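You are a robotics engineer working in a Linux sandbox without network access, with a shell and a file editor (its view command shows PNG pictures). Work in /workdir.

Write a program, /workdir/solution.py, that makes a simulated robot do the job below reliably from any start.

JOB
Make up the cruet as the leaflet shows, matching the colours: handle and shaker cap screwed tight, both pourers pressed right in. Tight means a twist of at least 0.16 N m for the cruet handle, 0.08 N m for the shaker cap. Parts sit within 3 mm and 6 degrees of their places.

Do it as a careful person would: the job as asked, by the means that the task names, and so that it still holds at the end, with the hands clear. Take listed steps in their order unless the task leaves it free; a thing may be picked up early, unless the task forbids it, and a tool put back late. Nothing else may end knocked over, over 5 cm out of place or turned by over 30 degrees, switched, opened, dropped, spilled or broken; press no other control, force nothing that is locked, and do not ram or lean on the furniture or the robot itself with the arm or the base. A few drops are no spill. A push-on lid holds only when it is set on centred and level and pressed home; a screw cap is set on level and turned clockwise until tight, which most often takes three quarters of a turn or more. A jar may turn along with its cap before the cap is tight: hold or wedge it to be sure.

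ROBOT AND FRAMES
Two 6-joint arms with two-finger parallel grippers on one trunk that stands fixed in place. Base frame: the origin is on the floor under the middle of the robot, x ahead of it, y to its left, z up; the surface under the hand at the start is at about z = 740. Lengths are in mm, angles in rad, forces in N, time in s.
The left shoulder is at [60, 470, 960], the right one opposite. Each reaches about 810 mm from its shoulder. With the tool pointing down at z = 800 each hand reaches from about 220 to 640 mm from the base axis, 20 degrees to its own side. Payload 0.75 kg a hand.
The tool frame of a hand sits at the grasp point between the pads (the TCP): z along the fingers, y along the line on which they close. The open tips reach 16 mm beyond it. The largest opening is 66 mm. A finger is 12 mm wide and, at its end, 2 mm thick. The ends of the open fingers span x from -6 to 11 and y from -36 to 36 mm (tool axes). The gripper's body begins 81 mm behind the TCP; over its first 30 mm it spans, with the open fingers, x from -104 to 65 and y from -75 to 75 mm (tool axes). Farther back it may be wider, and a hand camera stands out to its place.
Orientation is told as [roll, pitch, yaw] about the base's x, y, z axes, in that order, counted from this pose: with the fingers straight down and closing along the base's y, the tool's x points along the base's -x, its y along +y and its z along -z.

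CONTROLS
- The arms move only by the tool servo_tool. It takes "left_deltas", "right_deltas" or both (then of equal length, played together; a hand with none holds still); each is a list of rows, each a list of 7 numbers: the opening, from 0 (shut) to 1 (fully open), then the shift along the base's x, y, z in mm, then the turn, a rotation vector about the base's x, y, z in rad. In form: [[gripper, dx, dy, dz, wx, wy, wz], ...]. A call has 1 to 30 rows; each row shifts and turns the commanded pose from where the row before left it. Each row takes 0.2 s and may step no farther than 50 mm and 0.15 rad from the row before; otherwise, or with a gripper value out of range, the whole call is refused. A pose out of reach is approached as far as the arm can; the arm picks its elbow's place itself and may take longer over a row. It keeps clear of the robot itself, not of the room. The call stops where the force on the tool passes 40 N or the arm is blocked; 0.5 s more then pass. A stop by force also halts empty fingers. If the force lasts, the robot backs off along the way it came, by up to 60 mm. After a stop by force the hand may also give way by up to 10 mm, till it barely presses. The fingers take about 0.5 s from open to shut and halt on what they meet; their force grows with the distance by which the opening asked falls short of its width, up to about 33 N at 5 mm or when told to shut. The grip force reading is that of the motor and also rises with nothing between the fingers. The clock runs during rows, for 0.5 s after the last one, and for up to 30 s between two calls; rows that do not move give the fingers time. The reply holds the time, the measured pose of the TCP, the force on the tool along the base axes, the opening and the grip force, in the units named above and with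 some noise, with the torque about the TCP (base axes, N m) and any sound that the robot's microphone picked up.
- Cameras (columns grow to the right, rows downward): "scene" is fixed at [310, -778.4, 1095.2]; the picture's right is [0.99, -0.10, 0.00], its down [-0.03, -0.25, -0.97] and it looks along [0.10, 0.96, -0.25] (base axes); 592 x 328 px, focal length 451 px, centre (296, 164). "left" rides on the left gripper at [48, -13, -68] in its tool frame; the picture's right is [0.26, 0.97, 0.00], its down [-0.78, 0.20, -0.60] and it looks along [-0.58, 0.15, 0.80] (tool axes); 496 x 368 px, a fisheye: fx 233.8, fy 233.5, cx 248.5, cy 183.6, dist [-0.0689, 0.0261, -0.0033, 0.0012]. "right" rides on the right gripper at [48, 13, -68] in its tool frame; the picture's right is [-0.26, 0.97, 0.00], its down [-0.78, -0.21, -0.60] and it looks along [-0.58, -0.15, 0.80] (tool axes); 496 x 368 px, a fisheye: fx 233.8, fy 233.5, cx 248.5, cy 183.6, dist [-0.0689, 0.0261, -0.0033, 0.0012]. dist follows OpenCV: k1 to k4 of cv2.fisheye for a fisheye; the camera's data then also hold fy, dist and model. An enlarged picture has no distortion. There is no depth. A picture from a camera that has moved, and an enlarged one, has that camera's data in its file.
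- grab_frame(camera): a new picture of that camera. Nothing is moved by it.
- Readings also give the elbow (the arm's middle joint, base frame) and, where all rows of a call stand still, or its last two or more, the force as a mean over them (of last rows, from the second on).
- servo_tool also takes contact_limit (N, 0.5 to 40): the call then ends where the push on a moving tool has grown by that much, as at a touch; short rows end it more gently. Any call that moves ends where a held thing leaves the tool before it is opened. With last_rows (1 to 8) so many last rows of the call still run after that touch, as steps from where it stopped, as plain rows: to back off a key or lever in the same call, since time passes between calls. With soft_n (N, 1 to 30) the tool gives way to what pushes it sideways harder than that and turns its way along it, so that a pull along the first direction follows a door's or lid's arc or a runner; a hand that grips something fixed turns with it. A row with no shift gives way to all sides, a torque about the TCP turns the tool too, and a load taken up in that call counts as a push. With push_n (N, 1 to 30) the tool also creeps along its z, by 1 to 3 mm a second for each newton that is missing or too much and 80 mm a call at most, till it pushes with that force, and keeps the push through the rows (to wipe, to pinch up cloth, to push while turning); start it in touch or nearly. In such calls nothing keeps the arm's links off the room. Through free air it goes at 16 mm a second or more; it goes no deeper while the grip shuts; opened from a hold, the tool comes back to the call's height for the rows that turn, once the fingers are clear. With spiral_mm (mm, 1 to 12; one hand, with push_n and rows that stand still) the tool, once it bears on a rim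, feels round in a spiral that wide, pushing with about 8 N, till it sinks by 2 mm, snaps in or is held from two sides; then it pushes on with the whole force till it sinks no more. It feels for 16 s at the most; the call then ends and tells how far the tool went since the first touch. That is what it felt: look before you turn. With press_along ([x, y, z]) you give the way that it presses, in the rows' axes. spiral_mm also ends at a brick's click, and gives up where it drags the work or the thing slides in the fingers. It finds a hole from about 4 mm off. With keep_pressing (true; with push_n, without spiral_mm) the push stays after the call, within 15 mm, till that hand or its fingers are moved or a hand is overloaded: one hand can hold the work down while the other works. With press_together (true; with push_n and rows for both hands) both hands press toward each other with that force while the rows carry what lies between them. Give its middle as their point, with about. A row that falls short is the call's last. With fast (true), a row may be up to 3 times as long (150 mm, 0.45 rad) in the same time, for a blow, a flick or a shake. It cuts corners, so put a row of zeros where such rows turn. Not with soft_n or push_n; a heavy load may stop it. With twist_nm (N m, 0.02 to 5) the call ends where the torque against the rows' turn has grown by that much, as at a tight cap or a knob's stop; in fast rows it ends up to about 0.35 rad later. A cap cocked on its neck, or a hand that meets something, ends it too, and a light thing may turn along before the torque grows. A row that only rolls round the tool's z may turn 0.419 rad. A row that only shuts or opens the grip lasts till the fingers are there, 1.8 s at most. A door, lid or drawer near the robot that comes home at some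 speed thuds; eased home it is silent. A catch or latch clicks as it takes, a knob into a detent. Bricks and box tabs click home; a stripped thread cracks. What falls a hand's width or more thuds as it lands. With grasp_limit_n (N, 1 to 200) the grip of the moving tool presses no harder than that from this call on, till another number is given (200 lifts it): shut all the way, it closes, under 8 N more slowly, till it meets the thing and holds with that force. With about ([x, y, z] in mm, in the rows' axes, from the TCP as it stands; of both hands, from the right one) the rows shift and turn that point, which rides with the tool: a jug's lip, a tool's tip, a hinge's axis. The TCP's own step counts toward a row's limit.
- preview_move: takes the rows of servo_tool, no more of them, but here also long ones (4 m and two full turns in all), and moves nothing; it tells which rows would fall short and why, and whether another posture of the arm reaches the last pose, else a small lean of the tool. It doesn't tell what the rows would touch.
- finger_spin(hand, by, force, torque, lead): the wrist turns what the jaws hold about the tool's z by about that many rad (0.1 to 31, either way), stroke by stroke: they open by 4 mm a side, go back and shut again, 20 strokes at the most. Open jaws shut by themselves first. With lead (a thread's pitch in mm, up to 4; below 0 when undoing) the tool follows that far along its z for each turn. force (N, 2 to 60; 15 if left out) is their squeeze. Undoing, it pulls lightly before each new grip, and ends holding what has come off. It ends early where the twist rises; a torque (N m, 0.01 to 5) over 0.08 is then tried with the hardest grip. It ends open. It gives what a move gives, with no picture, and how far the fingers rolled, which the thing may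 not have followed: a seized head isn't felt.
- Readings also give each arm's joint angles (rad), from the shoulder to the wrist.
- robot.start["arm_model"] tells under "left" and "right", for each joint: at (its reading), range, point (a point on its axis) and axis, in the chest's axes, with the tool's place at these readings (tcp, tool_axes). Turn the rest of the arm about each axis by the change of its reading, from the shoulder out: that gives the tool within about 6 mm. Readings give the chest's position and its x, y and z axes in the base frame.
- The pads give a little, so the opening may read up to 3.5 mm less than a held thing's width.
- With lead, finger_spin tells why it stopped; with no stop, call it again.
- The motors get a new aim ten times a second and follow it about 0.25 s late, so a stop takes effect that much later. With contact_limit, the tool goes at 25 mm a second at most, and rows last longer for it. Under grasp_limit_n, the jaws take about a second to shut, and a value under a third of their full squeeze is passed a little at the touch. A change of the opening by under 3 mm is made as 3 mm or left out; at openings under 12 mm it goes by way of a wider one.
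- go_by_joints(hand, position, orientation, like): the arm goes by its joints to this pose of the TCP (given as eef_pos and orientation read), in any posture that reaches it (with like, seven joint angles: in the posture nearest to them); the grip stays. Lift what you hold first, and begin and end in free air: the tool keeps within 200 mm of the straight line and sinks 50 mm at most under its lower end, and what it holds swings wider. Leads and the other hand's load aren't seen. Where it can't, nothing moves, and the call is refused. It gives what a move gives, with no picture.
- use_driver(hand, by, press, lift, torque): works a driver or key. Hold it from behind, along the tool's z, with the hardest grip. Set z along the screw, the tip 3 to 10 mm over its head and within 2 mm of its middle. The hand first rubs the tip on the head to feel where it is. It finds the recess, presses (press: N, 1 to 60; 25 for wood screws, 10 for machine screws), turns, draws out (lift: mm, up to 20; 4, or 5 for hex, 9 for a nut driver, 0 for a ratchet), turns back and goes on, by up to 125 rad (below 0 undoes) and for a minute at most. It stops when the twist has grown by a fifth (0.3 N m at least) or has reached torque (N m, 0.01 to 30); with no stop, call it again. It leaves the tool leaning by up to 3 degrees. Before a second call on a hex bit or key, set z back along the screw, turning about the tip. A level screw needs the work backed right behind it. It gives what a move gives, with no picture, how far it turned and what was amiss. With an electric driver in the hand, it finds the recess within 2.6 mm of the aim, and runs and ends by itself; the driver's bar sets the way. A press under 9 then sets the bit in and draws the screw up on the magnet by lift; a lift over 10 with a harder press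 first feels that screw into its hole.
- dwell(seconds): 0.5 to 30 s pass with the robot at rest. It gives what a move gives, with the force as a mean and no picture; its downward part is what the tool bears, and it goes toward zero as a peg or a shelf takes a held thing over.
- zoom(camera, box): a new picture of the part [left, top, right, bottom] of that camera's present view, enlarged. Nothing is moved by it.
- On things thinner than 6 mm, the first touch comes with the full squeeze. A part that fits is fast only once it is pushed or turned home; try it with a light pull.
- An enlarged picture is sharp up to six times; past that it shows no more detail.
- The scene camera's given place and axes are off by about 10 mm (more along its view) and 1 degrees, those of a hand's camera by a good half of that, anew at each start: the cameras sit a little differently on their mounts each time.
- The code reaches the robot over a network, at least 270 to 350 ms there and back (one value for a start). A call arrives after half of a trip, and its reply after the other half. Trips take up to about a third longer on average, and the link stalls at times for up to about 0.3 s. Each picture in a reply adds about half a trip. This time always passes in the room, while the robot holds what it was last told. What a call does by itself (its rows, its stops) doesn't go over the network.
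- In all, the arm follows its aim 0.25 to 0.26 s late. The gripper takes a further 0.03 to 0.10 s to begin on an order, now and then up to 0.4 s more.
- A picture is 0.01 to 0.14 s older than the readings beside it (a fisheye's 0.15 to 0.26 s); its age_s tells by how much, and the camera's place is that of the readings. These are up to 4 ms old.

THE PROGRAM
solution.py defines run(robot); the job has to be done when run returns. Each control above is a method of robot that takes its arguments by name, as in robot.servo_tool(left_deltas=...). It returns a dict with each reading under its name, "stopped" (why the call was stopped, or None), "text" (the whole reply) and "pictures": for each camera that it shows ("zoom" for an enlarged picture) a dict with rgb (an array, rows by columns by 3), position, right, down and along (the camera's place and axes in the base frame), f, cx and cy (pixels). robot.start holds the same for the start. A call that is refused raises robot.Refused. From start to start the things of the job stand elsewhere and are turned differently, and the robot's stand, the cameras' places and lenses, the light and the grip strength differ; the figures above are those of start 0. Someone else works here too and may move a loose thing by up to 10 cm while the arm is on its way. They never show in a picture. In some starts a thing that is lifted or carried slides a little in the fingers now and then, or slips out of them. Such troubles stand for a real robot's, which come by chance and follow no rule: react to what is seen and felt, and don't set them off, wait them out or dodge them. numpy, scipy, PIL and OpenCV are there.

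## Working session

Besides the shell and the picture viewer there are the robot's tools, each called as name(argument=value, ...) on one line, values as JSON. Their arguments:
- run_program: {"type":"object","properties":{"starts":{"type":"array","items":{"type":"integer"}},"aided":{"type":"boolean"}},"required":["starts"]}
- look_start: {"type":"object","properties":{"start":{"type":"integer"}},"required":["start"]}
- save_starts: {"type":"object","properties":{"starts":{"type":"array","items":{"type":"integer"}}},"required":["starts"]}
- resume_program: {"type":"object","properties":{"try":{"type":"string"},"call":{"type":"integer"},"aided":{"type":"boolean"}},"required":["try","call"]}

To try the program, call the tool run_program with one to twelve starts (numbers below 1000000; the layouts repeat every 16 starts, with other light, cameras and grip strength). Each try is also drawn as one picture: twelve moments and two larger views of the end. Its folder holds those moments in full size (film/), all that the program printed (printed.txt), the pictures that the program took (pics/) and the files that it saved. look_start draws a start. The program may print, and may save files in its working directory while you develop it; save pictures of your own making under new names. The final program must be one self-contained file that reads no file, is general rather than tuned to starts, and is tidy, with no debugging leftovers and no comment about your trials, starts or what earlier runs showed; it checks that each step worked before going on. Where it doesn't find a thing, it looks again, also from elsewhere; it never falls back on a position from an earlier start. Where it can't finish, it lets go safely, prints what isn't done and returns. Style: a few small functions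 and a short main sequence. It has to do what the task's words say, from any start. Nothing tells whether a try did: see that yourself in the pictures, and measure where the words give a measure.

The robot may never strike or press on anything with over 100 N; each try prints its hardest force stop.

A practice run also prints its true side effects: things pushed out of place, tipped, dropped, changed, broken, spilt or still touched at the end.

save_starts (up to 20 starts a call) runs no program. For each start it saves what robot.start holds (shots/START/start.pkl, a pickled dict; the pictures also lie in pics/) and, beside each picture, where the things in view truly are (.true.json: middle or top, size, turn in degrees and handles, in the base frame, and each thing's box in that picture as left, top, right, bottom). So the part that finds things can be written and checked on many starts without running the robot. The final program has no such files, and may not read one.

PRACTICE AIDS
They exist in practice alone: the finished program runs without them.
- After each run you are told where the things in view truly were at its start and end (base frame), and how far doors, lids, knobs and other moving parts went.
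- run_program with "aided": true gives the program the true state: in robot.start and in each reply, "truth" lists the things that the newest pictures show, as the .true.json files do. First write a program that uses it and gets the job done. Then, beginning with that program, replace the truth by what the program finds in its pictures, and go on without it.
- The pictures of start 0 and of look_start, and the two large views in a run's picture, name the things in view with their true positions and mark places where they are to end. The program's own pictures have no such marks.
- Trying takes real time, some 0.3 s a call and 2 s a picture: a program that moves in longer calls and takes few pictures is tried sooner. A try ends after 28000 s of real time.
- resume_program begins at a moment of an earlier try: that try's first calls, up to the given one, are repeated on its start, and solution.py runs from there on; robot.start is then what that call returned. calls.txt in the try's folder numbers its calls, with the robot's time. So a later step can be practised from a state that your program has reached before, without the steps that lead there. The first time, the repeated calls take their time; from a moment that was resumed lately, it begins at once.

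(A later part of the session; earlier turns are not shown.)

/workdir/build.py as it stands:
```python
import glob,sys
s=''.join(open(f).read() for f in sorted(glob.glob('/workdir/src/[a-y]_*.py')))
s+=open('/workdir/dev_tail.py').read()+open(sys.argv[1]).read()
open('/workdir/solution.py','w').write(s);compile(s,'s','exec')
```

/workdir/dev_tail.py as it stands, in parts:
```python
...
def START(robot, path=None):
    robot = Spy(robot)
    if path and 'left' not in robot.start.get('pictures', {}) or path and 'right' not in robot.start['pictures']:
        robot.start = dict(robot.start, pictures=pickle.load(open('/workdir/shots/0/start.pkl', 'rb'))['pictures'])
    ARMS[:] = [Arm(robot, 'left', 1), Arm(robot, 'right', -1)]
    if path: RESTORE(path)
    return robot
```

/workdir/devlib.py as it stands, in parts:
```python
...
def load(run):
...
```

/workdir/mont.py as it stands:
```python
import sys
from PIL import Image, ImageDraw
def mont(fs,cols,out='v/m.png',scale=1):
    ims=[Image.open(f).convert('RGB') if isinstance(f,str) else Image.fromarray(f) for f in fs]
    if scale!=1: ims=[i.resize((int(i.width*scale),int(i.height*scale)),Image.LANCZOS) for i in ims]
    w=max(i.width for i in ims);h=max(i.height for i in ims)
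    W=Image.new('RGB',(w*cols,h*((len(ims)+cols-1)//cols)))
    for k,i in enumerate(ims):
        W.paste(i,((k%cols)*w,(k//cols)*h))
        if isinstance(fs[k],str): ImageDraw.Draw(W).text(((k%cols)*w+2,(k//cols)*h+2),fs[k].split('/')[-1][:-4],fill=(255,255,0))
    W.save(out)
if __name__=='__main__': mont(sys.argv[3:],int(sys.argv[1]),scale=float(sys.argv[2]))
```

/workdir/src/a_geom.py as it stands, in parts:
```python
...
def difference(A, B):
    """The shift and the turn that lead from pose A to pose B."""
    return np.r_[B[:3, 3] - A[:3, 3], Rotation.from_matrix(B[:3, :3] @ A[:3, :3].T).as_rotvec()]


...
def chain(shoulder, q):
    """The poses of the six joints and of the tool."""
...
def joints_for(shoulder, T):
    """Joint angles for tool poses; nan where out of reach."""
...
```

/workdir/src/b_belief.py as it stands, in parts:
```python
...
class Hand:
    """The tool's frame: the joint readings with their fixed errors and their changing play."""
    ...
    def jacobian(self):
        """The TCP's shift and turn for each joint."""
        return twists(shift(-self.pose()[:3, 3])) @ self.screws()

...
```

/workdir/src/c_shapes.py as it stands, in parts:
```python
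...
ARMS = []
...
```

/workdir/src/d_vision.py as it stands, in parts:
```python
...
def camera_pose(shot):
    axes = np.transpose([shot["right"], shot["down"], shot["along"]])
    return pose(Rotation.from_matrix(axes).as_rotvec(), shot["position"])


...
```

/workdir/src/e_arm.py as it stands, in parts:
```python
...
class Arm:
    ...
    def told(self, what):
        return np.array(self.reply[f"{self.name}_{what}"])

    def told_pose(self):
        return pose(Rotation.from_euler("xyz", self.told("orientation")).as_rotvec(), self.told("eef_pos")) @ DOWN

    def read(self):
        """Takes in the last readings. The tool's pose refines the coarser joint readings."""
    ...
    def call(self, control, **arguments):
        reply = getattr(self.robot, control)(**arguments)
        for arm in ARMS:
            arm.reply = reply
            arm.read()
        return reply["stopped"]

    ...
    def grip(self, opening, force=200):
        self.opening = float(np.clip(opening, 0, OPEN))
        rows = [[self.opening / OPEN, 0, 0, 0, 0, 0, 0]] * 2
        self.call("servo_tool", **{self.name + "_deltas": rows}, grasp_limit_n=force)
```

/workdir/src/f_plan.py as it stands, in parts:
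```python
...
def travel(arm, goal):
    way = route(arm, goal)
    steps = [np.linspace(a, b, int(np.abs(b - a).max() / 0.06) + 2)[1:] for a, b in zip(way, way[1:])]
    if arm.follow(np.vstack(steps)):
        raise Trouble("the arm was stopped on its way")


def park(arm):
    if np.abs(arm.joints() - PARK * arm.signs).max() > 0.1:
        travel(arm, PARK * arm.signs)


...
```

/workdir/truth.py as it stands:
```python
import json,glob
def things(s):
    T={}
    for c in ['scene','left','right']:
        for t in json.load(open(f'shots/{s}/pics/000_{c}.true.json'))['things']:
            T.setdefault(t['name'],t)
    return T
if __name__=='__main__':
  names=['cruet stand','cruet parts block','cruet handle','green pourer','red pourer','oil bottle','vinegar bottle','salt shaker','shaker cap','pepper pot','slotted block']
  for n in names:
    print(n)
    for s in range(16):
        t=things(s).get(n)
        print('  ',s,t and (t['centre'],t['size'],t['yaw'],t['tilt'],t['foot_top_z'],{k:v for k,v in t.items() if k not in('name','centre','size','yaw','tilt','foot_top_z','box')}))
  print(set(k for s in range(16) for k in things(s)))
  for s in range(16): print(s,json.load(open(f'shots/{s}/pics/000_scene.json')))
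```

View /workdir/v/m.png

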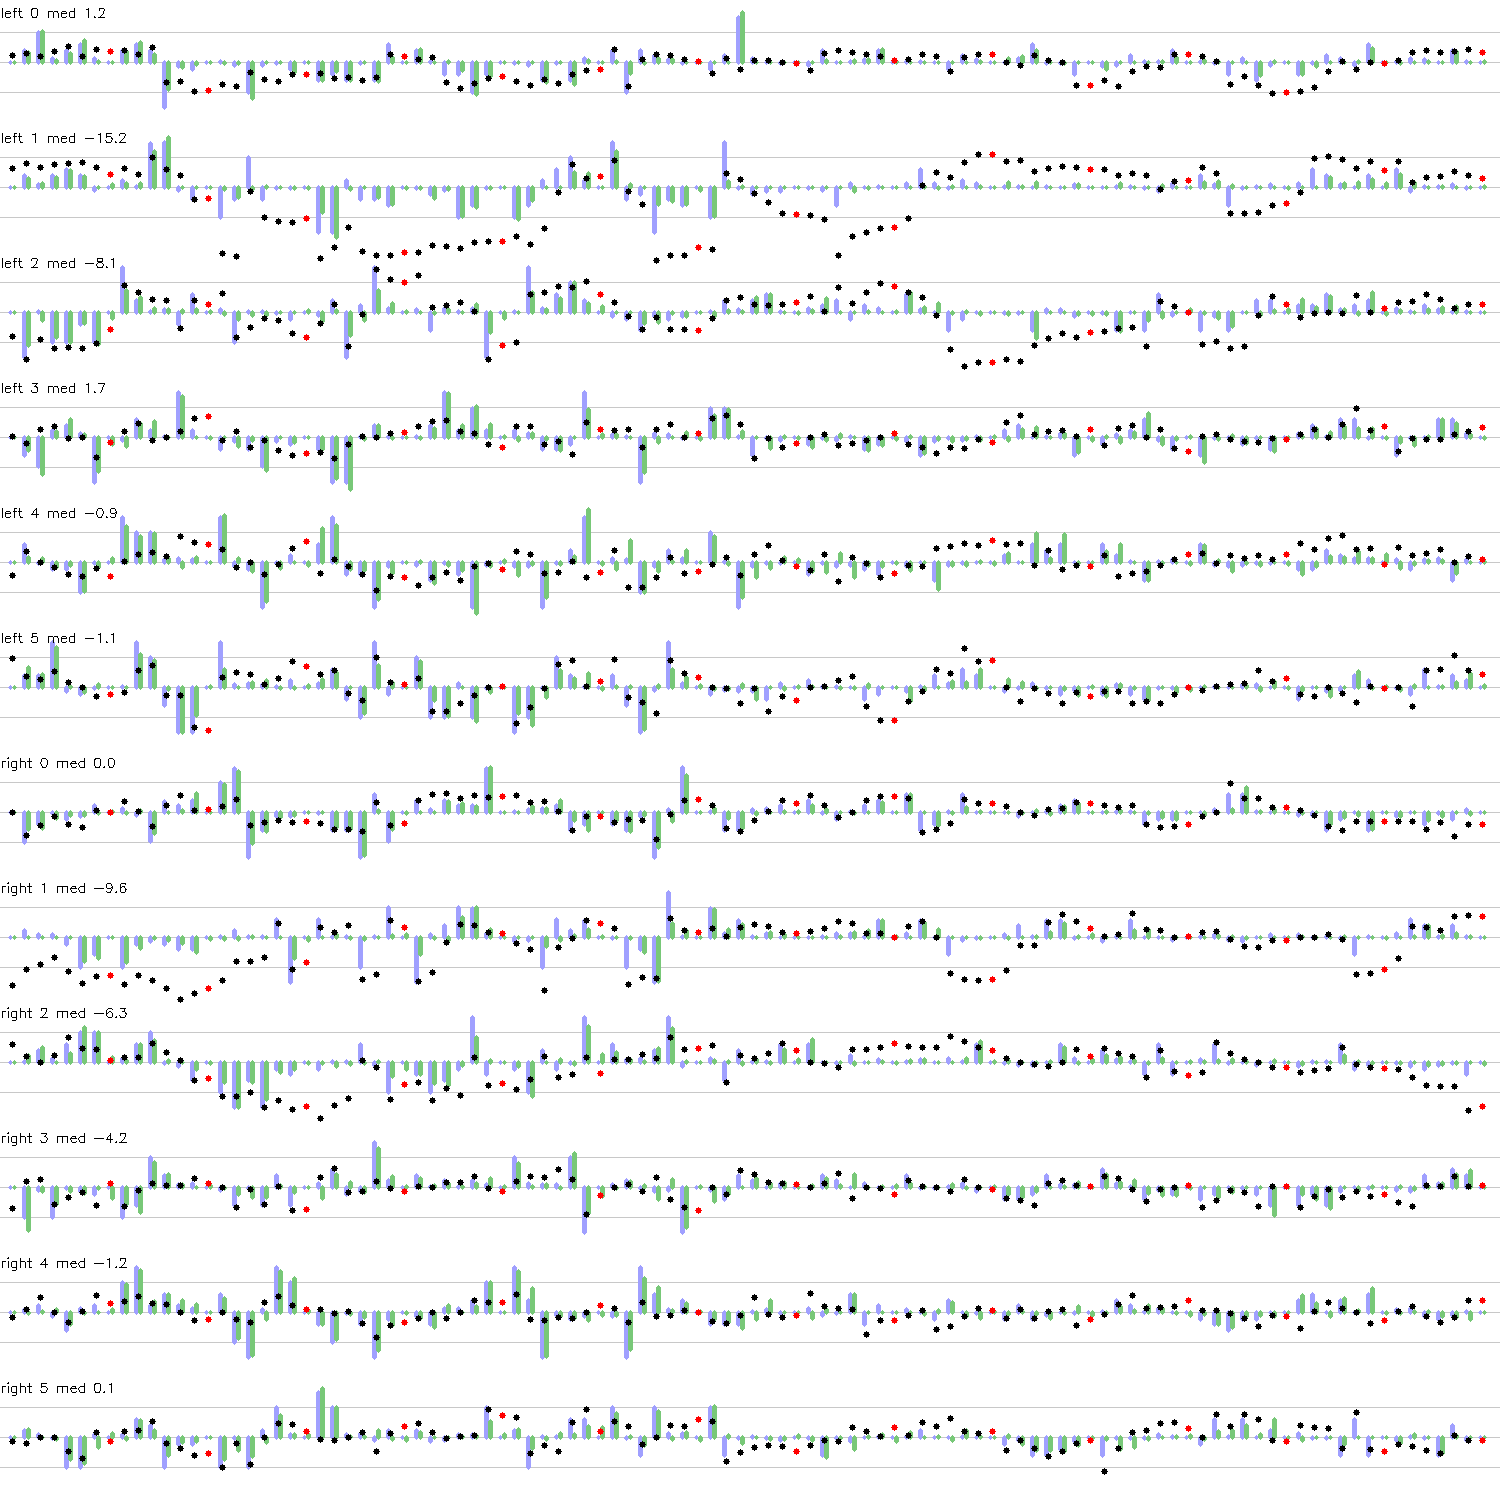

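```bash
cd /workdir; cat > an12.py <<'E'
import pickle,numpy as np
np.set_printoptions(linewidth=220,suppress=True,precision=1)
L=pickle.load(open('runs/010_start17/log.pkl','rb'))
l=[x for x in L if x[0]=='left'];a0=l[0][3]
for x in l[50:85]: print(x[1][0],round(x[2],1),(x[3]-a0)*1000,(x[4]-a0)*1000,(x[5]-a0)*1000,x[6])
E
python3 an12.py; python3 -c "
import pickle
s=pickle.load(open('/workdir/shots/3/start.pkl','rb'))
for k,v in s.items():
  if k not in('pictures','text','arm_model'): print(k,v)
print({k:v for k,v in s['pictures']['left'].items() if k!='rgb'})"
```

```text
s 67.5 [-81. -93. -49. -17.   5.   3.] [-78.3 -57.  -38.7 -25.3   6.6   4.2] [-77. -57. -38. -25.   5.   6.] [ 2.2 -2.5 -2.7]
s 68.6 [-76. -63. -41.   3.   6.   1.] [-78.6 -52.6 -37.1  -6.3   5.    2.6] [-77. -52. -38.  -6.   5.   6.] [0.  0.3 1.9]
s 69.7 [-46. -64. -39.   4. -24.  -2.] [-44.8 -51.5 -36.1  -2.2 -18.7   4.7] [-44. -50. -38.  -3. -18.   6.] [-1.7  1.2  1.4]
s 70.7 [-42.8 -68.8 -31.   -8.  -27.2  -5.2] [-44.8 -51.5 -25.8  -2.7 -29.   -3.4] [-44. -50. -27.  -3. -28.  -1.] [ 4.3 -3.1  3.1]
s 71.8 [-42.4 -72.  -19.   -8.8 -28.4 -13.2] [-44.4 -51.6 -13.5 -10.1 -33.2  -3.8] [-44. -50. -15. -10. -32.  -3.] [ 4.9 -3.7  2.5]
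s 72.9 [-43.6 -75.2 -18.2 -10.8 -29.6 -10. ] [-44.8 -51.3 -12.8  -9.2 -29.4  -5.6] [-44. -50. -15. -12. -28.  -3.] [ 3.4 -3.1  0.4]
d 75.8 [-43.6 -75.2 -18.2 -10.8 -29.6 -10. ] [-44.4 -50.8 -13.7 -10.3 -27.3  -4.5] [-44. -50. -13. -12. -27.  -3.] [ 0.7 -1.1 -0.8]
s 77.0 [-45.6 -76.  -15.  -15.6 -37.6  -5.2] [-44.  -51.4 -12.3 -17.3 -33.9  -3.8] [-44. -50. -11. -17. -34.  -3.] [ 4.6 -6.1  1.8]
s 78.2 [-37.6 -78.  -10.2 -16.8 -38.8  -4.4] [-42.1 -52.   -2.7 -19.8 -40.8  -3.9] [-42. -50.  -4. -20. -39.  -3.] [ 5.8 -5.8  0.7]
s 79.2 [-37.2 -90.   -2.2 -18.8 -42.   -3.6] [-42.5 -51.9  -2.6 -17.7 -34.7  -5.1] [-42. -52.  -4. -20. -34.  -3.] [ 5.  -4.9 -1.7]
s 80.2 [-36.4 -86.8  -7.  -18.  -44.   -3.2] [-41.1 -55.2  -2.  -17.6 -44.9  -5.8] [-41. -56.  -3. -20. -46.  -3.] [ 7.6 -8.1  1.4]
s 81.3 [-34.4 -86.4  -2.2 -26.  -48.8 -11.2] [-38.5 -55.9  -0.9 -26.6 -47.5  -3.6] [-39. -56.  -1. -27. -46.  -3.] [ 6.5 -7.4  1.2]
s 82.3 [-26.4 -85.2   1.  -30.8 -56.8 -16. ] [-29.7 -56.   -0.7 -32.4 -50.8  -3.7] [-30. -56.  -1. -32. -51.  -3.] [ 3.3 -3.8  0.8]
d 85.2 [-26.4 -85.2   1.  -30.8 -56.8 -16. ] [-28.4 -56.4   0.3 -34.2 -52.   -3.6] [-28. -56.  -1. -34. -51.  -3.] [ 3.4 -4.6 -0.1]
s 86.3 [-25.6 -82.   13.  -34.  -60.  -19.2] [-28.1 -56.4  14.1 -33.1 -58.  -13.2] [-28. -56.  13. -32. -58. -14.] [ 4.6 -6.   2.4]
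s 87.3 [-24.8 -70.   15.  -46.  -60.4 -18. ] [-28.7 -55.6  17.9 -44.1 -58.  -15.2] [-28. -56.  18. -45. -58. -14.] [ 1.7 -2.5  2. ]
s 88.3 [-25.2 -66.8  14.6 -49.2 -72.4 -10. ] [-28.5 -56.9  23.9 -45.6 -76.5 -15. ] [-28. -56.  24. -46. -75. -14.] [ 2.2 -2.9  2.8]
s 89.4 [-30.  -67.6   2.6 -50.4 -74.4  -6.8] [-28.2 -55.9  23.2 -48.5 -79.  -10.4] [-28. -56.  24. -50. -79.  -8.] [-1.8  1.3 -0.3]
s 90.5 [-25.2 -62.8  -2.2 -52.4 -75.6   5.2] [-28.2 -56.2  24.  -50.3 -81.2  -6.8] [-28. -56.  24. -52. -79.  -3.] [-5.3  3.7 -0.7]
s 91.5 [-23.2 -59.6  -2.6 -51.6 -75.2  13.2] [-27.4 -55.4  22.5 -52.3 -80.2   5.4] [-28. -56.  22. -52. -79.   6.] [-6.6  5.  -0.8]
d 94.3 [-23.2 -59.6  -2.6 -51.6 -75.2  13.2] [-27.2 -55.4  22.3 -51.5 -81.9   5.2] [-27. -56.  22. -52. -81.   6.] [-5.5  4.9 -0.9]
s 95.5 [-22.8 -58.4  -3.4 -46.8 -70.4  10. ] [-24.1 -51.9  20.6 -53.7 -75.8  10.8] [-25. -50.  18. -53. -74.  11.] [-7.1  5.5 -2. ]
s 96.6 [-19.6 -57.2  -4.6 -38.8 -70.8   8.8] [-19.8 -51.   20.  -48.1 -76.4  14.7] [-20. -50.  17. -48. -74.  14.] [-7.   6.8 -2.3]
s 97.6 [ -7.6 -56.8 -16.6 -38.4 -58.8  12. ] [-11.2 -47.2   2.5 -41.2 -56.8  13.6] [-11. -49.   4. -41. -58.  14.] [-6.8  6.6 -2.6]
s 98.7 [ -8.8 -55.6 -14.6 -37.6 -50.8  10.8] [-10.7 -46.7   2.4 -41.6 -54.   14.2] [-11. -47.   3. -41. -53.  14.] [-4.1  5.1 -0.6]
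s 99.7 [-10.  -55.2 -12.6 -34.4 -38.8   6. ] [-11.5 -47.2   2.5 -38.7 -35.4  12.5] [-11. -47.   1. -38. -35.  13.] [-5.8  6.1 -0.5]
s 100.8 [-18.  -53.2 -15.8 -46.4 -38.4   4. ] [-11.5 -44.9   0.9 -48.7 -36.2   7.1] [-11. -45.   1. -50. -35.   9.] [-4.8  4.2 -0.8]
d 103.6 [-18.  -53.2 -15.8 -46.4 -38.4   4. ] [-11.4 -44.3  -0.7 -50.9 -36.    8.3] [-11. -45.  -1. -50. -35.   9.] [-4.4  4.1 -0.9]
s 104.9 [-21.2 -52.8 -17.  -51.2 -26.4  -0.8] [-16.2 -43.6  -2.4 -50.2 -28.    1.8] [-16. -45.  -1. -52. -30.   4.] [-4.1  4.8 -0.5]
s 105.9 [-23.2 -52.  -29.  -49.2 -21.6   1.2] [-16.4 -40.8 -15.4 -54.  -15.8   3.9] [-16. -42. -15. -53. -16.   4.] [-7.4  7.9 -1.8]
s 107.0 [-18.4 -51.2 -29.4 -44.4 -20.8  -3.6] [-16.4 -40.7 -16.1 -50.4 -16.    3.2] [-16. -40. -17. -50. -14.   4.] [-3.3  3.7 -0.5]
s 108.1 [-17.2 -52.4 -41.4 -32.4 -32.8 -11.6] [-16.9 -41.2 -21.7 -33.9 -28.7  -5.7] [-16. -40. -24. -36. -27.  -5.] [-6.2  6.1 -2.7]
s 109.2 [-16.4 -55.6 -29.4 -34.4 -31.6 -12.4] [-15.9 -39.6 -25.1 -38.8 -29.7  -5.9] [-16. -40. -25. -38. -30.  -7.] [-2.1  0.3  0.4]
s 110.2 [ -8.4 -52.4 -31.4 -42.4 -29.6 -13.2] [-12.5 -39.4 -25.4 -40.3 -30.   -9.5] [-13. -40. -25. -39. -30. -10.] [ 1.  -2.   1.5]
d 113.1 [ -8.4 -52.4 -31.4 -42.4 -29.6 -13.2] [-12.3 -39.6 -23.4 -39.4 -31.5 -11.8] [-13. -40. -24. -41. -30. -10.] [ 0.3 -0.6  1.8]
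stopped None
t 0.0
left_eef_pos [355.6, 219.8, 981.8]
left_orientation [0.014, 0.016, -0.002]
left_contact_force [0.1, -0.8, -0.1]
left_ft_torque [-0.03, 0.0, 0.02]
left_finger_gap 66.0
left_grip_force 0.1
left_joint angles [0.703, 0.136, 0.0, 1.663, 0.0, 1.365, 0.7]
left_elbow [136.0, 406.0, 1249.0]
right_eef_pos [340.9, -87.9, 998.0]
right_orientation [-0.019, 0.014, 0.007]
right_contact_force [0.8, -0.9, -0.3]
right_ft_torque [-0.03, 0.0, 0.01]
right_finger_gap 66.0
right_grip_force 0.0
right_joint angles [0.937, 0.429, 0.0, 1.175, 0.0, 1.56, 0.93]
right_elbow [165.9, -325.9, 1208.0]
chest position [0.0, -0.1, 960.0]
chest axes [[1.0, 0.0004, 0.0], [-0.0004, 1.0, 0.0], [0.0, 0.0, 1.0]]
{'position': array([ 309.5,  205.7, 1050.7]), 'right': array([-0.2548,  0.9668,  0.0182]), 'down': array([0.7857, 0.1961, 0.5866]), 'along': array([ 0.5635,  0.1638, -0.8097]), 'f': 233.8, 'cx': 248.5, 'cy': 183.6, 'fy': 233.5, 'dist': array([-0.0689,  0.0261, -0.0033,  0.0012]), 'model': 'fisheye', 'age_s': 0.233}
```

```bash
cd /workdir; cat > m2.py <<'E'
def run(robot):
    robot=START(robot)
    arm=ARMS[0];park(arm);travel(arm,np.array([-0.75,0.45,1.35,0.2,1.1,-0.4]))
    q0=arm.hand.q;g0=None
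    for k in range(14):
        r=robot.grab_frame(camera='left') if k%3<2 else robot.dwell(seconds=1)
        if k==0: print(list(r))
        s=''
        if 'left_eef_pos' in r:
            arm.reply=r;arm.read();s='%s %s %s %s'%(r['left_eef_pos'],r['left_orientation'],((arm.hand.q-q0)*1000).round(1),((np.delete(arm.told('joint angles'),2)*arm.signs-q0)*1000).round(0))
        if r.get('pictures'):
            sh=r['pictures']['left'];q=arm.joints_for(camera_pose(sh)@inv(arm.mount));g=np.float32(sh['rgb'].mean(2))[20:180,120:376]
            if g0 is None: g0=g
            s+=' CAM %s %s %s'%(sh['position'],((q-q0)*1000).round(1),np.round(cv2.phaseCorrelate(g0,g,cv2.createHanningWindow((256,160),cv2.CV_32F))[0],2))
        print(r.get('t'),s)
        if k==8: arm.grip(40);print('grip')
E
python3 build.py m2.py
```

```text
(no output)
```

run_program(starts=[17], aided=true)

```text
start 17: the program ran to its end; ended at 22 s after 17 calls; force stops 0; side effects: none; picture: runs/011_start17/film.png
truly, at the start (base frame, mm): cruet stand middle [351.0, 85.0, 756.0], turned -97.0 degrees; oil bottle middle [481.0, 235.0, 793.0], turned 90.0 degrees; vinegar bottle middle [412.0, -127.0, 793.0], turned -18.0 degrees; salt shaker middle [402.0, 271.0, 767.0], turned -80.0 degrees; pepper pot middle [539.0, -120.0, 769.0], turned 74.0 degrees; cruet handle middle [543.0, 75.0, 826.0], turned 90.0 degrees; green pourer middle [565.0, 216.0, 751.0], turned -118.0 degrees; red pourer middle [485.0, 77.0, 751.0], turned 164.0 degrees; shaker cap middle [276.0, 248.0, 747.0], turned 85.0 degrees; cruet parts block middle [543.0, 75.0, 751.0], turned -90.0 degrees; burner bar middle [533.0, -208.0, 775.0], turned -90.0 degrees; burner bar middle [533.0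, -242.0, 775.0], turned -90.0 degrees; burner bar middle [533.0, -276.0, 775.0], turned -90.0 degrees; slotted block middle [533.0, -242.0, 751.0], turned -90.0 degrees
truly, at the end (base frame, mm): cruet stand middle [351.0, 85.0, 756.0], turned -97.0 degrees; oil bottle middle [481.0, 235.0, 793.0], turned 90.0 degrees; vinegar bottle middle [412.0, -127.0, 793.0], turned -18.0 degrees; salt shaker middle [402.0, 271.0, 767.0], turned -80.0 degrees; pepper pot middle [539.0, -120.0, 769.0], turned 74.0 degrees; cruet handle middle [543.0, 75.0, 826.0], turned 90.0 degrees; green pourer middle [565.0, 216.0, 751.0], turned -118.0 degrees; red pourer middle [485.0, 77.0, 751.0], turned 164.0 degrees; shaker cap middle [276.0, 248.0, 747.0], turned 85.0 degrees; cruet parts block middle [543.0, 75.0, 751.0], turned -90.0 degrees; cruet leaflet middle [725.0, 83.0, 873.0], turned -86.0 degrees; burner bar middle [533.0, -208.0, 775.0], turned -90.0 degrees; burner bar middle [533.0, -242.0, 775.0], turned -90.0 degrees; slotted block middle [533.0, -242.0, 751.0], turned -90.0 degrees; burner bar middle [533.0, -276.0, 775.0], turned -90.0 degrees; thumb nut middle [648.0, -225.0, 747.0], turned 90.0 degrees
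['stopped', 'text', 'taken', 'truth', 'pictures']
None  CAM [399.3 148.1 985.4] [ 0.7 -0.1  0.5  1.1 -4.1 -3.9] [0. 0.]
None  CAM [399.4 148.  985.4] [ 0.7  0.4 -0.2  1.1 -4.  -3.8] [ 0.14 -0.2 ]
10.5 [464.5, 138.6, 933.4] [0.105, -0.265, -0.435] [-0.4  1.4 -1.4  1.9 -4.2 -4.7] [-1.  2. -3. -1. -2. -2.]
None  CAM [399.6 147.6 985.6] [ 0.3  1.  -1.9  1.2 -4.1 -4. ] [ 0.38 -0.66]
None  CAM [399.7 147.4 985.7] [ 0.2  1.7 -3.5  1.1 -3.1 -3.9] [ 0.48 -0.79]
13.4 [464.7, 138.1, 933.7] [0.103, -0.265, -0.436] [-0.   2.2 -3.9 -0.6 -3.6 -1.9] [-1.  2. -5. -1. -2. -2.]
None  CAM [399.9 147.1 985.9] [ 0.   2.2 -5.   1.1 -3.2 -3.9] [ 0.94 -1.23]
None  CAM [399.9 147.1 985.9] [ 0.   2.1 -4.9  1.1 -3.4 -3.9] [ 0.98 -1.29]
16.2 [464.9, 137.5, 934.0] [0.103, -0.267, -0.437] [-0.8  2.5 -5.2  0.1 -4.6 -2. ] [-1.  2. -6. -1. -2. -2.]
grip
None  CAM [400.2 146.9 986. ] [-0.9  2.8 -6.5  5.2 -3.  -6.1] [ 0.48 -2.41]
None  CAM [400.3 146.9 986.1] [-0.7  2.9 -6.9  5.1 -2.8 -5.8] [ 0.62 -2.56]
20.5 [465.4, 137.6, 934.5] [0.107, -0.269, -0.436] [-1.9  3.1 -7.2  5.4 -3.1 -6.3] [-2.  4. -8.  5. -2. -5.]
None  CAM [400.3 146.6 986.1] [-1.2  3.2 -7.5  5.5 -3.2 -6.7] [ 0.51 -2.72]
None  CAM [400.3 146.5 986.1] [-1.4  3.4 -7.8  5.5 -3.1 -6.7] [ 0.49 -2.77]
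```

```bash
cd /workdir; cat > m2.py <<'E'
def run(robot):
    robot=START(robot)
    arm=ARMS[0];park(arm);travel(arm,np.array([-0.75,0.45,1.35,0.2,1.1,-0.4]))
    q0=arm.hand.q;T0=arm.told_pose()
    def show(w): print(w,((arm.hand.q-q0)*1000).round(1),(difference(T0,arm.told_pose())*[1,1,1,1000,1000,1000]).round(1),arm.told('contact_force'))
    for k in range(12): arm.call('servo_tool',left_deltas=[[1,0,0,0,0,0,0]]);show('zero')
    for k in range(5): arm.call('servo_tool',left_deltas=[[1,0,0,0,0,0,0]]*8);show('zero8')
    for k in range(14): arm.call('servo_tool',left_deltas=[[1,0,0,-2,0,0,0]]);show('down2')
    for k in range(8): arm.call('servo_tool',left_deltas=[[1,0,0,-2,0,0,0]],contact_limit=30);show('lim2')
E
python3 build.py m2.py
```

```text
(no output)
```

run_program(starts=[17])

```text
start 17: the program ran to its end; ended at 56 s after 41 calls; force stops 0; side effects: none; picture: runs/012_start17/film.png
truly, at the start (base frame, mm): cruet stand middle [351.0, 85.0, 756.0], turned -97.0 degrees; oil bottle middle [481.0, 235.0, 793.0], turned 90.0 degrees; vinegar bottle middle [412.0, -127.0, 793.0], turned -18.0 degrees; salt shaker middle [402.0, 271.0, 767.0], turned -80.0 degrees; pepper pot middle [539.0, -120.0, 769.0], turned 74.0 degrees; cruet handle middle [543.0, 75.0, 826.0], turned 90.0 degrees; green pourer middle [565.0, 216.0, 751.0], turned -118.0 degrees; red pourer middle [485.0, 77.0, 751.0], turned 164.0 degrees; shaker cap middle [276.0, 248.0, 747.0], turned 85.0 degrees; cruet parts block middle [543.0, 75.0, 751.0], turned -90.0 degrees; burner bar middle [533.0, -208.0, 775.0], turned -90.0 degrees; burner bar middle [533.0, -242.0, 775.0], turned -90.0 degrees; burner bar middle [533.0, -276.0, 775.0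], turned -90.0 degrees; slotted block middle [533.0, -242.0, 751.0], turned -90.0 degrees
truly, at the end (base frame, mm): cruet stand middle [351.0, 85.0, 756.0], turned -97.0 degrees; oil bottle middle [481.0, 235.0, 793.0], turned 90.0 degrees; vinegar bottle middle [412.0, -127.0, 793.0], turned -18.0 degrees; salt shaker middle [402.0, 271.0, 767.0], turned -80.0 degrees; pepper pot middle [539.0, -120.0, 769.0], turned 74.0 degrees; cruet handle middle [543.0, 75.0, 826.0], turned 90.0 degrees; green pourer middle [565.0, 216.0, 751.0], turned -118.0 degrees; red pourer middle [485.0, 77.0, 751.0], turned 164.0 degrees; shaker cap middle [276.0, 248.0, 747.0], turned 85.0 degrees; cruet parts block middle [543.0, 75.0, 751.0], turned -90.0 degrees; cruet leaflet middle [725.0, 83.0, 873.0], turned -86.0 degrees; burner bar middle [533.0, -208.0, 775.0], turned -90.0 degrees; burner bar middle [533.0, -242.0, 775.0], turned -90.0 degrees; slotted block middle [533.0, -242.0, 751.0], turned -90.0 degrees; thumb nut middle [648.0, -225.0, 747.0], turned 90.0 degrees; burner bar middle [533.0, -276.0, 775.0], turned -90.0 degrees
6.   0.2] [-3.2  2.9 -0.4]
zero8 [ -1.8   5.6 -11.8   0.4  -1.9  -2.6] [ 1.9 -3.   1.1 -6.  -6.   0.2] [-2.4  2.9 -0.3]
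zero8 [ -1.9   6.4 -13.    0.4  -1.4  -2.6] [ 2.  -3.2  1.1 -6.  -6.   0.2] [-2.2  3.2  0.1]
zero8 [ -2.1   6.7 -13.2   0.4  -1.5  -2.8] [ 2.  -3.3  1.  -6.  -6.   0.2] [-2.4  1.6  0.2]
down2 [ -2.    5.3 -10.7   0.9  -9.1  -2.8] [  2.6  -3.9   1.2 -10.3 -10.7  -1.3] [-0.5  1.1  1.5]
down2 [ -2.9   6.8 -10.    2.2 -12.9  -4.8] [  2.8  -4.5   0.4 -11.1 -12.5  -1.3] [-1.5  2.   1.7]
down2 [ -2.    9.  -11.2   1.3 -17.7  -4. ] [  3.8  -5.1  -0.2 -14.1 -14.4  -1.9] [ 0.  -0.2  1.9]
down2 [ -2.5  10.4 -10.    1.5 -22.3  -5.2] [  4.   -5.7  -1.1 -15.9 -15.8  -2.2] [ 1.6 -0.5  3.2]
down2 [ -2.4  10.4  -2.4   2.3 -29.7  -6.8] [  3.6  -5.3  -3.3 -15.9 -15.8  -2.2] [ 1.7 -0.5  2.4]
down2 [ -1.9  13.6  -1.3   1.1 -34.9  -4.6] [  4.   -5.7  -5.2 -16.7 -15.4  -4.4] [ 1.7 -1.3  3.2]
down2 [ -2.6  17.7   1.6   3.7 -38.6  -9.5] [  3.9  -5.6  -8.1 -14.1 -14.4  -1.9] [ 1.1 -2.1  3.4]
down2 [ -2.1  19.6   4.4   3.6 -43.6  -7.9] [  4.1  -5.6  -9.8 -14.2 -14.4  -3.9] [ 1.4 -0.8  3.3]
down2 [ -1.6  19.8  11.6   3.7 -53.7  -7. ] [  4.1  -5.5 -11.9 -15.9 -15.7  -6.2] [ 0.7 -2.1  3.6]
down2 [ -1.7  23.5  14.9   5.  -60.  -10.8] [  4.3  -5.6 -14.6 -15.9 -15.8  -4.2] [ 1.6 -0.8  3.1]
down2 [ -1.4  23.   22.    5.2 -66.5 -13.7] [  3.8  -5.1 -16.4 -16.7 -15.4  -2.4] [ 2.5 -1.3  2.4]
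down2 [ -2.   26.4  23.2   5.3 -71.3 -13.3] [  3.9  -5.7 -18.4 -16.7 -15.4  -4.4] [ 0.5 -1.8  3.9]
down2 [ -1.7  28.6  25.1   5.8 -75.4 -13.9] [  4.1  -5.7 -20.  -16.7 -15.4  -4.4] [ 1.8 -0.6  3.8]
down2 [ -2.3  30.6  28.9   8.3 -77.9 -18.5] [  3.7  -5.2 -22.1 -14.1 -14.4  -1.9] [ 1.9 -1.6  3.3]
lim2 [ -1.6  31.1  34.3   7.1 -86.9 -16.5] [  3.8  -5.3 -23.8 -16.7 -15.4  -4.4] [ 0.6 -0.1  4. ]
lim2 [ -1.3  34.9  34.3   7.6 -89.4 -19. ] [  4.1  -5.4 -25.7 -16.3 -14.5  -2.4] [ 1.6 -1.8  3.3]
lim2 [ -1.6  35.9  41.7   8.8 -97.6 -21.3] [  3.6  -5.1 -28.3 -16.3 -14.5  -2.4] [ 1.6 -1.9  3.3]
lim2 [ -2.5  38.6  41.2  11.2 -97.7 -24.8] [  3.6  -5.2 -29.5 -14.1 -14.4  -0.9] [ 0.7 -0.2  2.2]
lim2 [  -2.3   40.1   46.5   11.7 -106.7  -25.2] [  3.7  -5.3 -31.6 -15.9 -15.8  -2.2] [ 1.1 -1.5  3.1]
lim2 [  -1.7   43.4   48.    12.2 -111.5  -25.8] [  4.1  -5.3 -33.6 -15.9 -15.8  -2.2] [ 0.6 -0.7  2.1]
lim2 [  -2.3   46.9   49.8   13.  -116.6  -27.8] [  4.1  -5.7 -35.8 -15.9 -15.8  -2.2] [ 0.7 -1.3  3.3]
lim2 [  -2.3   50.3   51.4   13.7 -121.5  -29. ] [  4.3  -5.9 -37.9 -15.9 -15.8  -2.2] [ 1.8 -0.9  1.7]
```

```bash
cd /workdir; cat runs/012*/printed.txt
```

```text
zero [ 0.6  0.7 -1.6 -0.3 -3.5 -0.5] [ 0.9 -0.6  0.3 -3.4 -2.8  0.5] [-6.8  7.5 -1.7]
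zero [-0.1  1.  -2.2  1.3 -3.6 -1.9] [ 1.  -0.8  0.4 -3.  -4.1  0.7] [-5.7  6.2 -0.3]
zero [-0.1  1.4 -3.2  1.2 -3.  -1.8] [ 1.1 -0.9  0.5 -3.  -4.1  0.7] [-6.1  6.8 -0.8]
zero [-0.3  2.  -4.6  1.2 -2.2 -1.8] [ 1.2 -1.1  0.6 -3.  -4.1  0.7] [-5.2  6.8 -0.9]
zero [ 0.2  2.8 -6.7 -1.1 -1.8 -0.1] [ 1.4 -1.5  0.8 -4.7 -3.3  0.2] [-5.2  5.3 -0.1]
zero [-0.2  1.8 -5.  -0.1 -4.2 -1.3] [ 1.4 -1.6  0.9 -5.6 -5.1  0.2] [-5.9  4.9 -0.5]
zero [-0.4  2.4 -6.4 -0.1 -3.4 -1.3] [ 1.5 -1.8  1.  -5.6 -5.1  0.2] [-4.7  5.3 -0.2]
zero [-0.4  2.9 -7.2 -0.2 -3.1 -1.2] [ 1.6 -1.9  1.  -5.6 -5.1  0.2] [-4.5  5.1  1. ]
zero [-0.4  3.3 -8.2 -0.2 -2.5 -1.1] [ 1.7 -2.   1.1 -5.6 -5.1  0.2] [-5.   4.9  0.2]
zero [-0.6  3.2 -7.6 -0.1 -2.9 -1.3] [ 1.6 -2.   1.  -5.6 -5.1  0.2] [-4.2  4.1 -0.1]
zero [-0.8  3.2 -7.9  0.3 -3.6 -1.9] [ 1.7 -2.2  1.1 -6.  -6.   0.2] [-3.3  5.4  0.8]
zero [-1.   3.5 -8.3  0.4 -3.4 -2. ] [ 1.7 -2.3  1.1 -6.  -6.   0.2] [-2.8  4.  -0.3]
zero8 [-1.2  4.2 -9.4  0.4 -2.9 -2.1] [ 1.8 -2.5  1.1 -6.  -6.   0.2] [-3.2  3.1  0.3]
zero8 [ -1.6   5.4 -11.4   0.4  -2.1  -2.4] [ 1.9 -2.9  1.1 -6.  -6.   0.2] [-3.2  2.9 -0.4]
zero8 [ -1.8   5.6 -11.8   0.4  -1.9  -2.6] [ 1.9 -3.   1.1 -6.  -6.   0.2] [-2.4  2.9 -0.3]
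zero8 [ -1.9   6.4 -13.    0.4  -1.4  -2.6] [ 2.  -3.2  1.1 -6.  -6.   0.2] [-2.2  3.2  0.1]
zero8 [ -2.1   6.7 -13.2   0.4  -1.5  -2.8] [ 2.  -3.3  1.  -6.  -6.   0.2] [-2.4  1.6  0.2]
down2 [ -2.    5.3 -10.7   0.9  -9.1  -2.8] [  2.6  -3.9   1.2 -10.3 -10.7  -1.3] [-0.5  1.1  1.5]
down2 [ -2.9   6.8 -10.    2.2 -12.9  -4.8] [  2.8  -4.5   0.4 -11.1 -12.5  -1.3] [-1.5  2.   1.7]
down2 [ -2.    9.  -11.2   1.3 -17.7  -4. ] [  3.8  -5.1  -0.2 -14.1 -14.4  -1.9] [ 0.  -0.2  1.9]
down2 [ -2.5  10.4 -10.    1.5 -22.3  -5.2] [  4.   -5.7  -1.1 -15.9 -15.8  -2.2] [ 1.6 -0.5  3.2]
down2 [ -2.4  10.4  -2.4   2.3 -29.7  -6.8] [  3.6  -5.3  -3.3 -15.9 -15.8  -2.2] [ 1.7 -0.5  2.4]
down2 [ -1.9  13.6  -1.3   1.1 -34.9  -4.6] [  4.   -5.7  -5.2 -16.7 -15.4  -4.4] [ 1.7 -1.3  3.2]
down2 [ -2.6  17.7   1.6   3.7 -38.6  -9.5] [  3.9  -5.6  -8.1 -14.1 -14.4  -1.9] [ 1.1 -2.1  3.4]
down2 [ -2.1  19.6   4.4   3.6 -43.6  -7.9] [  4.1  -5.6  -9.8 -14.2 -14.4  -3.9] [ 1.4 -0.8  3.3]
down2 [ -1.6  19.8  11.6   3.7 -53.7  -7. ] [  4.1  -5.5 -11.9 -15.9 -15.7  -6.2] [ 0.7 -2.1  3.6]
down2 [ -1.7  23.5  14.9   5.  -60.  -10.8] [  4.3  -5.6 -14.6 -15.9 -15.8  -4.2] [ 1.6 -0.8  3.1]
down2 [ -1.4  23.   22.    5.2 -66.5 -13.7] [  3.8  -5.1 -16.4 -16.7 -15.4  -2.4] [ 2.5 -1.3  2.4]
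down2 [ -2.   26.4  23.2   5.3 -71.3 -13.3] [  3.9  -5.7 -18.4 -16.7 -15.4  -4.4] [ 0.5 -1.8  3.9]
down2 [ -1.7  28.6  25.1   5.8 -75.4 -13.9] [  4.1  -5.7 -20.  -16.7 -15.4  -4.4] [ 1.8 -0.6  3.8]
down2 [ -2.3  30.6  28.9   8.3 -77.9 -18.5] [  3.7  -5.2 -22.1 -14.1 -14.4  -1.9] [ 1.9 -1.6  3.3]
lim2 [ -1.6  31.1  34.3   7.1 -86.9 -16.5] [  3.8  -5.3 -23.8 -16.7 -15.4  -4.4] [ 0.6 -0.1  4. ]
lim2 [ -1.3  34.9  34.3   7.6 -89.4 -19. ] [  4.1  -5.4 -25.7 -16.3 -14.5  -2.4] [ 1.6 -1.8  3.3]
lim2 [ -1.6  35.9  41.7   8.8 -97.6 -21.3] [  3.6  -5.1 -28.3 -16.3 -14.5  -2.4] [ 1.6 -1.9  3.3]
lim2 [ -2.5  38.6  41.2  11.2 -97.7 -24.8] [  3.6  -5.2 -29.5 -14.1 -14.4  -0.9] [ 0.7 -0.2  2.2]
lim2 [  -2.3   40.1   46.5   11.7 -106.7  -25.2] [  3.7  -5.3 -31.6 -15.9 -15.8  -2.2] [ 1.1 -1.5  3.1]
lim2 [  -1.7   43.4   48.    12.2 -111.5  -25.8] [  4.1  -5.3 -33.6 -15.9 -15.8  -2.2] [ 0.6 -0.7  2.1]
lim2 [  -2.3   46.9   49.8   13.  -116.6  -27.8] [  4.1  -5.7 -35.8 -15.9 -15.8  -2.2] [ 0.7 -1.3  3.3]
lim2 [  -2.3   50.3   51.4   13.7 -121.5  -29. ] [  4.3  -5.9 -37.9 -15.9 -15.8  -2.2] [ 1.8 -0.9  1.7]
```

```bash
cd /workdir; cat > an13.py <<'E'
exec(open('devlib.py').read())
np.set_printoptions(precision=1)
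L=pickle.load(open('runs/010_start17/log.pkl','rb'))
for name,side in(('left',1),('right',-1)):
    l=[x for x in L if x[0]==name];h=Hand(np.array([60,470*side,960]));E=[];TT=[]
    for x in l:
        h.q=x[4];J=h.jacobian();tau=J[:3].T@x[6]/1000
        E.append((x[3]-(x[4]+x[5])/2)*1000);TT.append(tau)
    E=np.array(E);TT=np.array(TT);R=[]
    for j in range(3):
        A=np.c_[TT[:,j],np.ones(len(E))];c=np.linalg.lstsq(A,E[:,j],rcond=None)[0];r=E[:,j]-A@c;R.append(r)
        print(name,j,'mrad/Nm',c,'res',r.std().round(1),'corr e4',np.corrcoef(r,E[:,4])[0,1].round(2),'corr e3',np.corrcoef(r,E[:,3])[0,1].round(2))
    if side==1:
        for k in range(55,80): print(l[k][1][0],E[k],TT[k,:3],np.array(R)[:,k],(l[k][3]-l[k-1][3])*1000, difference(*chain(h.shoulder,np.array([l[k-1][3],l[k][3]]))[-1])*[1,1,1,1000,1000,1000])
E
python3 an13.py
```

```text
left 0 mrad/Nm [-3.9 -0.5] res 4.3 corr e4 -0.01 corr e3 -0.08
left 1 mrad/Nm [ -4.1 -18.9] res 10.4 corr e4 0.3 corr e3 0.07
left 2 mrad/Nm [-3.4 -9.3] res 4.4 corr e4 -0.56 corr e3 0.25
s [  0.8 -24.6  -4.3  -0.2  -0.9  -5.7] [-0.  -0.1 -1.2] [ 1.3 -6.2  0.9] [-1.2 -3.2  0.8 -2.  -1.2  3.2] [-0.7 -0.7  1.4 -2.8 -1.5 -4.1]
d [  0.6 -24.8  -4.8   0.3  -2.5  -6.3] [-0.2  0.5 -0. ] [ 0.4 -4.1  4.4] [0. 0. 0. 0. 0. 0.] [0. 0. 0. 0. 0. 0.]
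s [ -1.6 -25.3  -3.3   1.6  -3.7  -1.8] [-0.8 -0.8 -2.4] [-4.  -9.8 -2.2] [-2.  -0.8  3.2 -4.8 -8.   4.8] [-0.9 -2.  -0.3 -5.6 -1.  -7.2]
s [  4.4 -27.   -6.9   3.1   1.1  -0.9] [-0.2 -0.2 -2.2] [ 4.1 -9.1 -5. ] [ 8.  -2.   4.8 -1.2 -1.2  0.8] [ 2.   3.7 -0.7  0.6  1.9  7.2]
s [  5.  -38.    1.1   0.1  -7.6   0.5] [-0.2  1.  -1.1] [  4.9 -15.    6.9] [  0.4 -12.    8.   -2.   -3.2   0.8] [-1.3  1.   3.6 -6.2 -3.7 -0.6]
s [  4.6 -31.2  -4.5   0.8   1.5   1.2] [-0.5 -0.6 -3.1] [  3.2 -14.6  -5.7] [ 0.8  3.2 -4.8  0.8 -2.   0.4] [ 1.5 -0.7  0.2 -1.9 -3.1 -0. ]
s [  4.3 -30.4  -1.2   0.8  -2.1  -7.9] [-0.6 -0.5 -2.8] [  2.5 -13.5  -1.2] [ 2.   0.4  4.8 -8.  -4.8 -8. ] [-0.5 -0.1 -1.9 -8.3  7.3  9.6]
s [  3.4 -29.2   1.9   1.4  -5.9 -12.6] [-0.3 -0.3 -1.5] [  2.6 -11.8   6.2] [ 8.   1.2  3.2 -4.8 -8.  -4.8] [ 2.7  2.  -1.4 -7.7  1.8 11.7]
d [  1.8 -29.    1.4   3.3  -5.3 -12.7] [-0.6  0.2 -1.3] [-0.1 -9.5  6.3] [0. 0. 0. 0. 0. 0.] [0. 0. 0. 0. 0. 0.]
s [  2.5 -25.8  -0.6  -1.5  -2.   -5.6] [-0.8 -1.2 -2.7] [  0.  -11.8  -0.2] [ 0.8  3.2 12.  -3.2 -3.2 -3.2] [-1.6  1.3 -6.   5.  11.4  3.7]
s [  3.6 -14.2  -2.9  -1.4  -2.4  -3.4] [-0.4 -1.  -1.4] [2.6 0.4 1.5] [  0.8  12.    2.  -12.   -0.4   1.2] [-1.3 -1.  -7.4  1.5 17.8  1.6]
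s [  3.1 -10.4  -9.3  -3.4   3.3   4.5] [-0.4 -1.5 -1.9] [ 2.2  2.5 -6.4] [ -0.4   3.2  -0.4  -3.2 -12.    8. ] [ 1.  -2.3 -0.8 -6.1 -5.3 -9. ]
s [ -1.9 -11.7 -21.   -1.1   4.6   2.4] [-0.1  0.1  0.6] [-1.9  7.8 -9.5] [ -4.8  -0.8 -12.   -1.2  -2.    3.2] [  0.4  -4.3   5.  -10.1 -10.2  -7.8]
s [  2.9  -6.7 -26.2  -1.3   4.5  10.1] [-0.4  0.3  1.8] [  1.8  13.4 -10.8] [ 4.8  4.8 -4.8 -2.  -1.2 12. ] [ 2.5  0.7 -0.8  2.  -1.5 -6.1]
s [  4.5  -3.9 -24.8   0.6   4.4   7.5] [-0.4  0.3  2.3] [ 3.6 16.4 -7.8] [ 2.   3.2 -0.4  0.8  0.4  8. ] [ 0.9  0.8 -1.6  5.6  0.4 -5.4]
d [  3.9  -3.9 -24.8   0.2   6.2   7.6] [-0.   0.4  2.1] [ 4.4 16.6 -8.3] [0. 0. 0. 0. 0. 0.] [0. 0. 0. 0. 0. 0.]
s [  1.8  -7.4 -22.7   6.6   4.5  -0.9] [-0.3  1.   2.9] [ 1.  15.5 -3.6] [ 0.4  1.2 -0.8  4.8  4.8 -3.2] [ 0.3  1.3 -0.6  5.9  0.8  3.3]
s [  0.3  -6.7 -23.1   9.2   4.4  -5.5] [0.3 1.1 3.2] [ 1.8 16.9 -3. ] [ 3.2  1.2 -1.2  8.  -0.4 -1.2] [ 2.4  2.   0.   4.9 -5.6  2.9]
s [  3.5  -8.7 -19.9   2.7  -1.4  -1.8] [0.3 1.3 3.2] [ 5.2 15.4  0.3] [ 12.    0.4 -12.    0.4  12.    3.2] [ 4.8  4.7  3.4  1.8 -0.8 10.9]
s [  2.1  -8.7 -17.3   3.7   2.7  -3.3] [0.6 0.2 1.8] [ 5.1 11.2 -2. ] [-1.2  1.2  2.   0.8  8.  -1.2] [-1.6  1.  -1.9  7.9  7.6  1.1]
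s [  1.3  -8.1 -14.4   3.9  -3.6  -6.7] [0.5 0.2 2.2] [ 3.6 11.5  2.4] [-1.2  0.4  2.   3.2 12.  -4.8] [-1.9  1.9 -1.7 10.6  8.6  4.7]
s [ -6.8  -8.3 -16.8   3.   -2.8  -4. ] [0.  0.4 1.8] [-6.1 12.1 -1.3] [ -8.    2.   -3.2 -12.    0.4  -2. ] [-3.8 -5.2 -0.3 -9.8  7.9 -4.2]
d [ -6.8  -8.6 -14.9   4.1  -2.9  -4.7] [0.1 0.4 1.8] [-5.8 12.   0.3] [0. 0. 0. 0. 0. 0.] [0. 0. 0. 0. 0. 0.]
s [ -5.1  -8.5 -15.3  -0.1   2.6  -3.7] [0.5 0.2 1.7] [-2.7 11.2 -0.3] [-3.2  0.4 -1.2 -4.8 12.  -4.8] [-3.  -0.4 -0.7  2.9 11.7  3.8]
s [ -7.  -10.6 -13.8   4.3  -5.7  -2.7] [0.6 0.8 3.2] [-4.2 11.7  6.4] [ -2.    0.8 -12.    2.    4.8   2. ] [ 0.9 -1.8  3.7 -2.3 -6.4 -3.5]
right 0 mrad/Nm [-2.5 -0.1] res 4.0 corr e4 -0.03 corr e3 -0.06
right 1 mrad/Nm [ -7.8 -12.8] res 6.1 corr e4 0.04 corr e3 0.02
right 2 mrad/Nm [-4.1 -7.9] res 4.0 corr e4 -0.4 corr e3 -0.09
```

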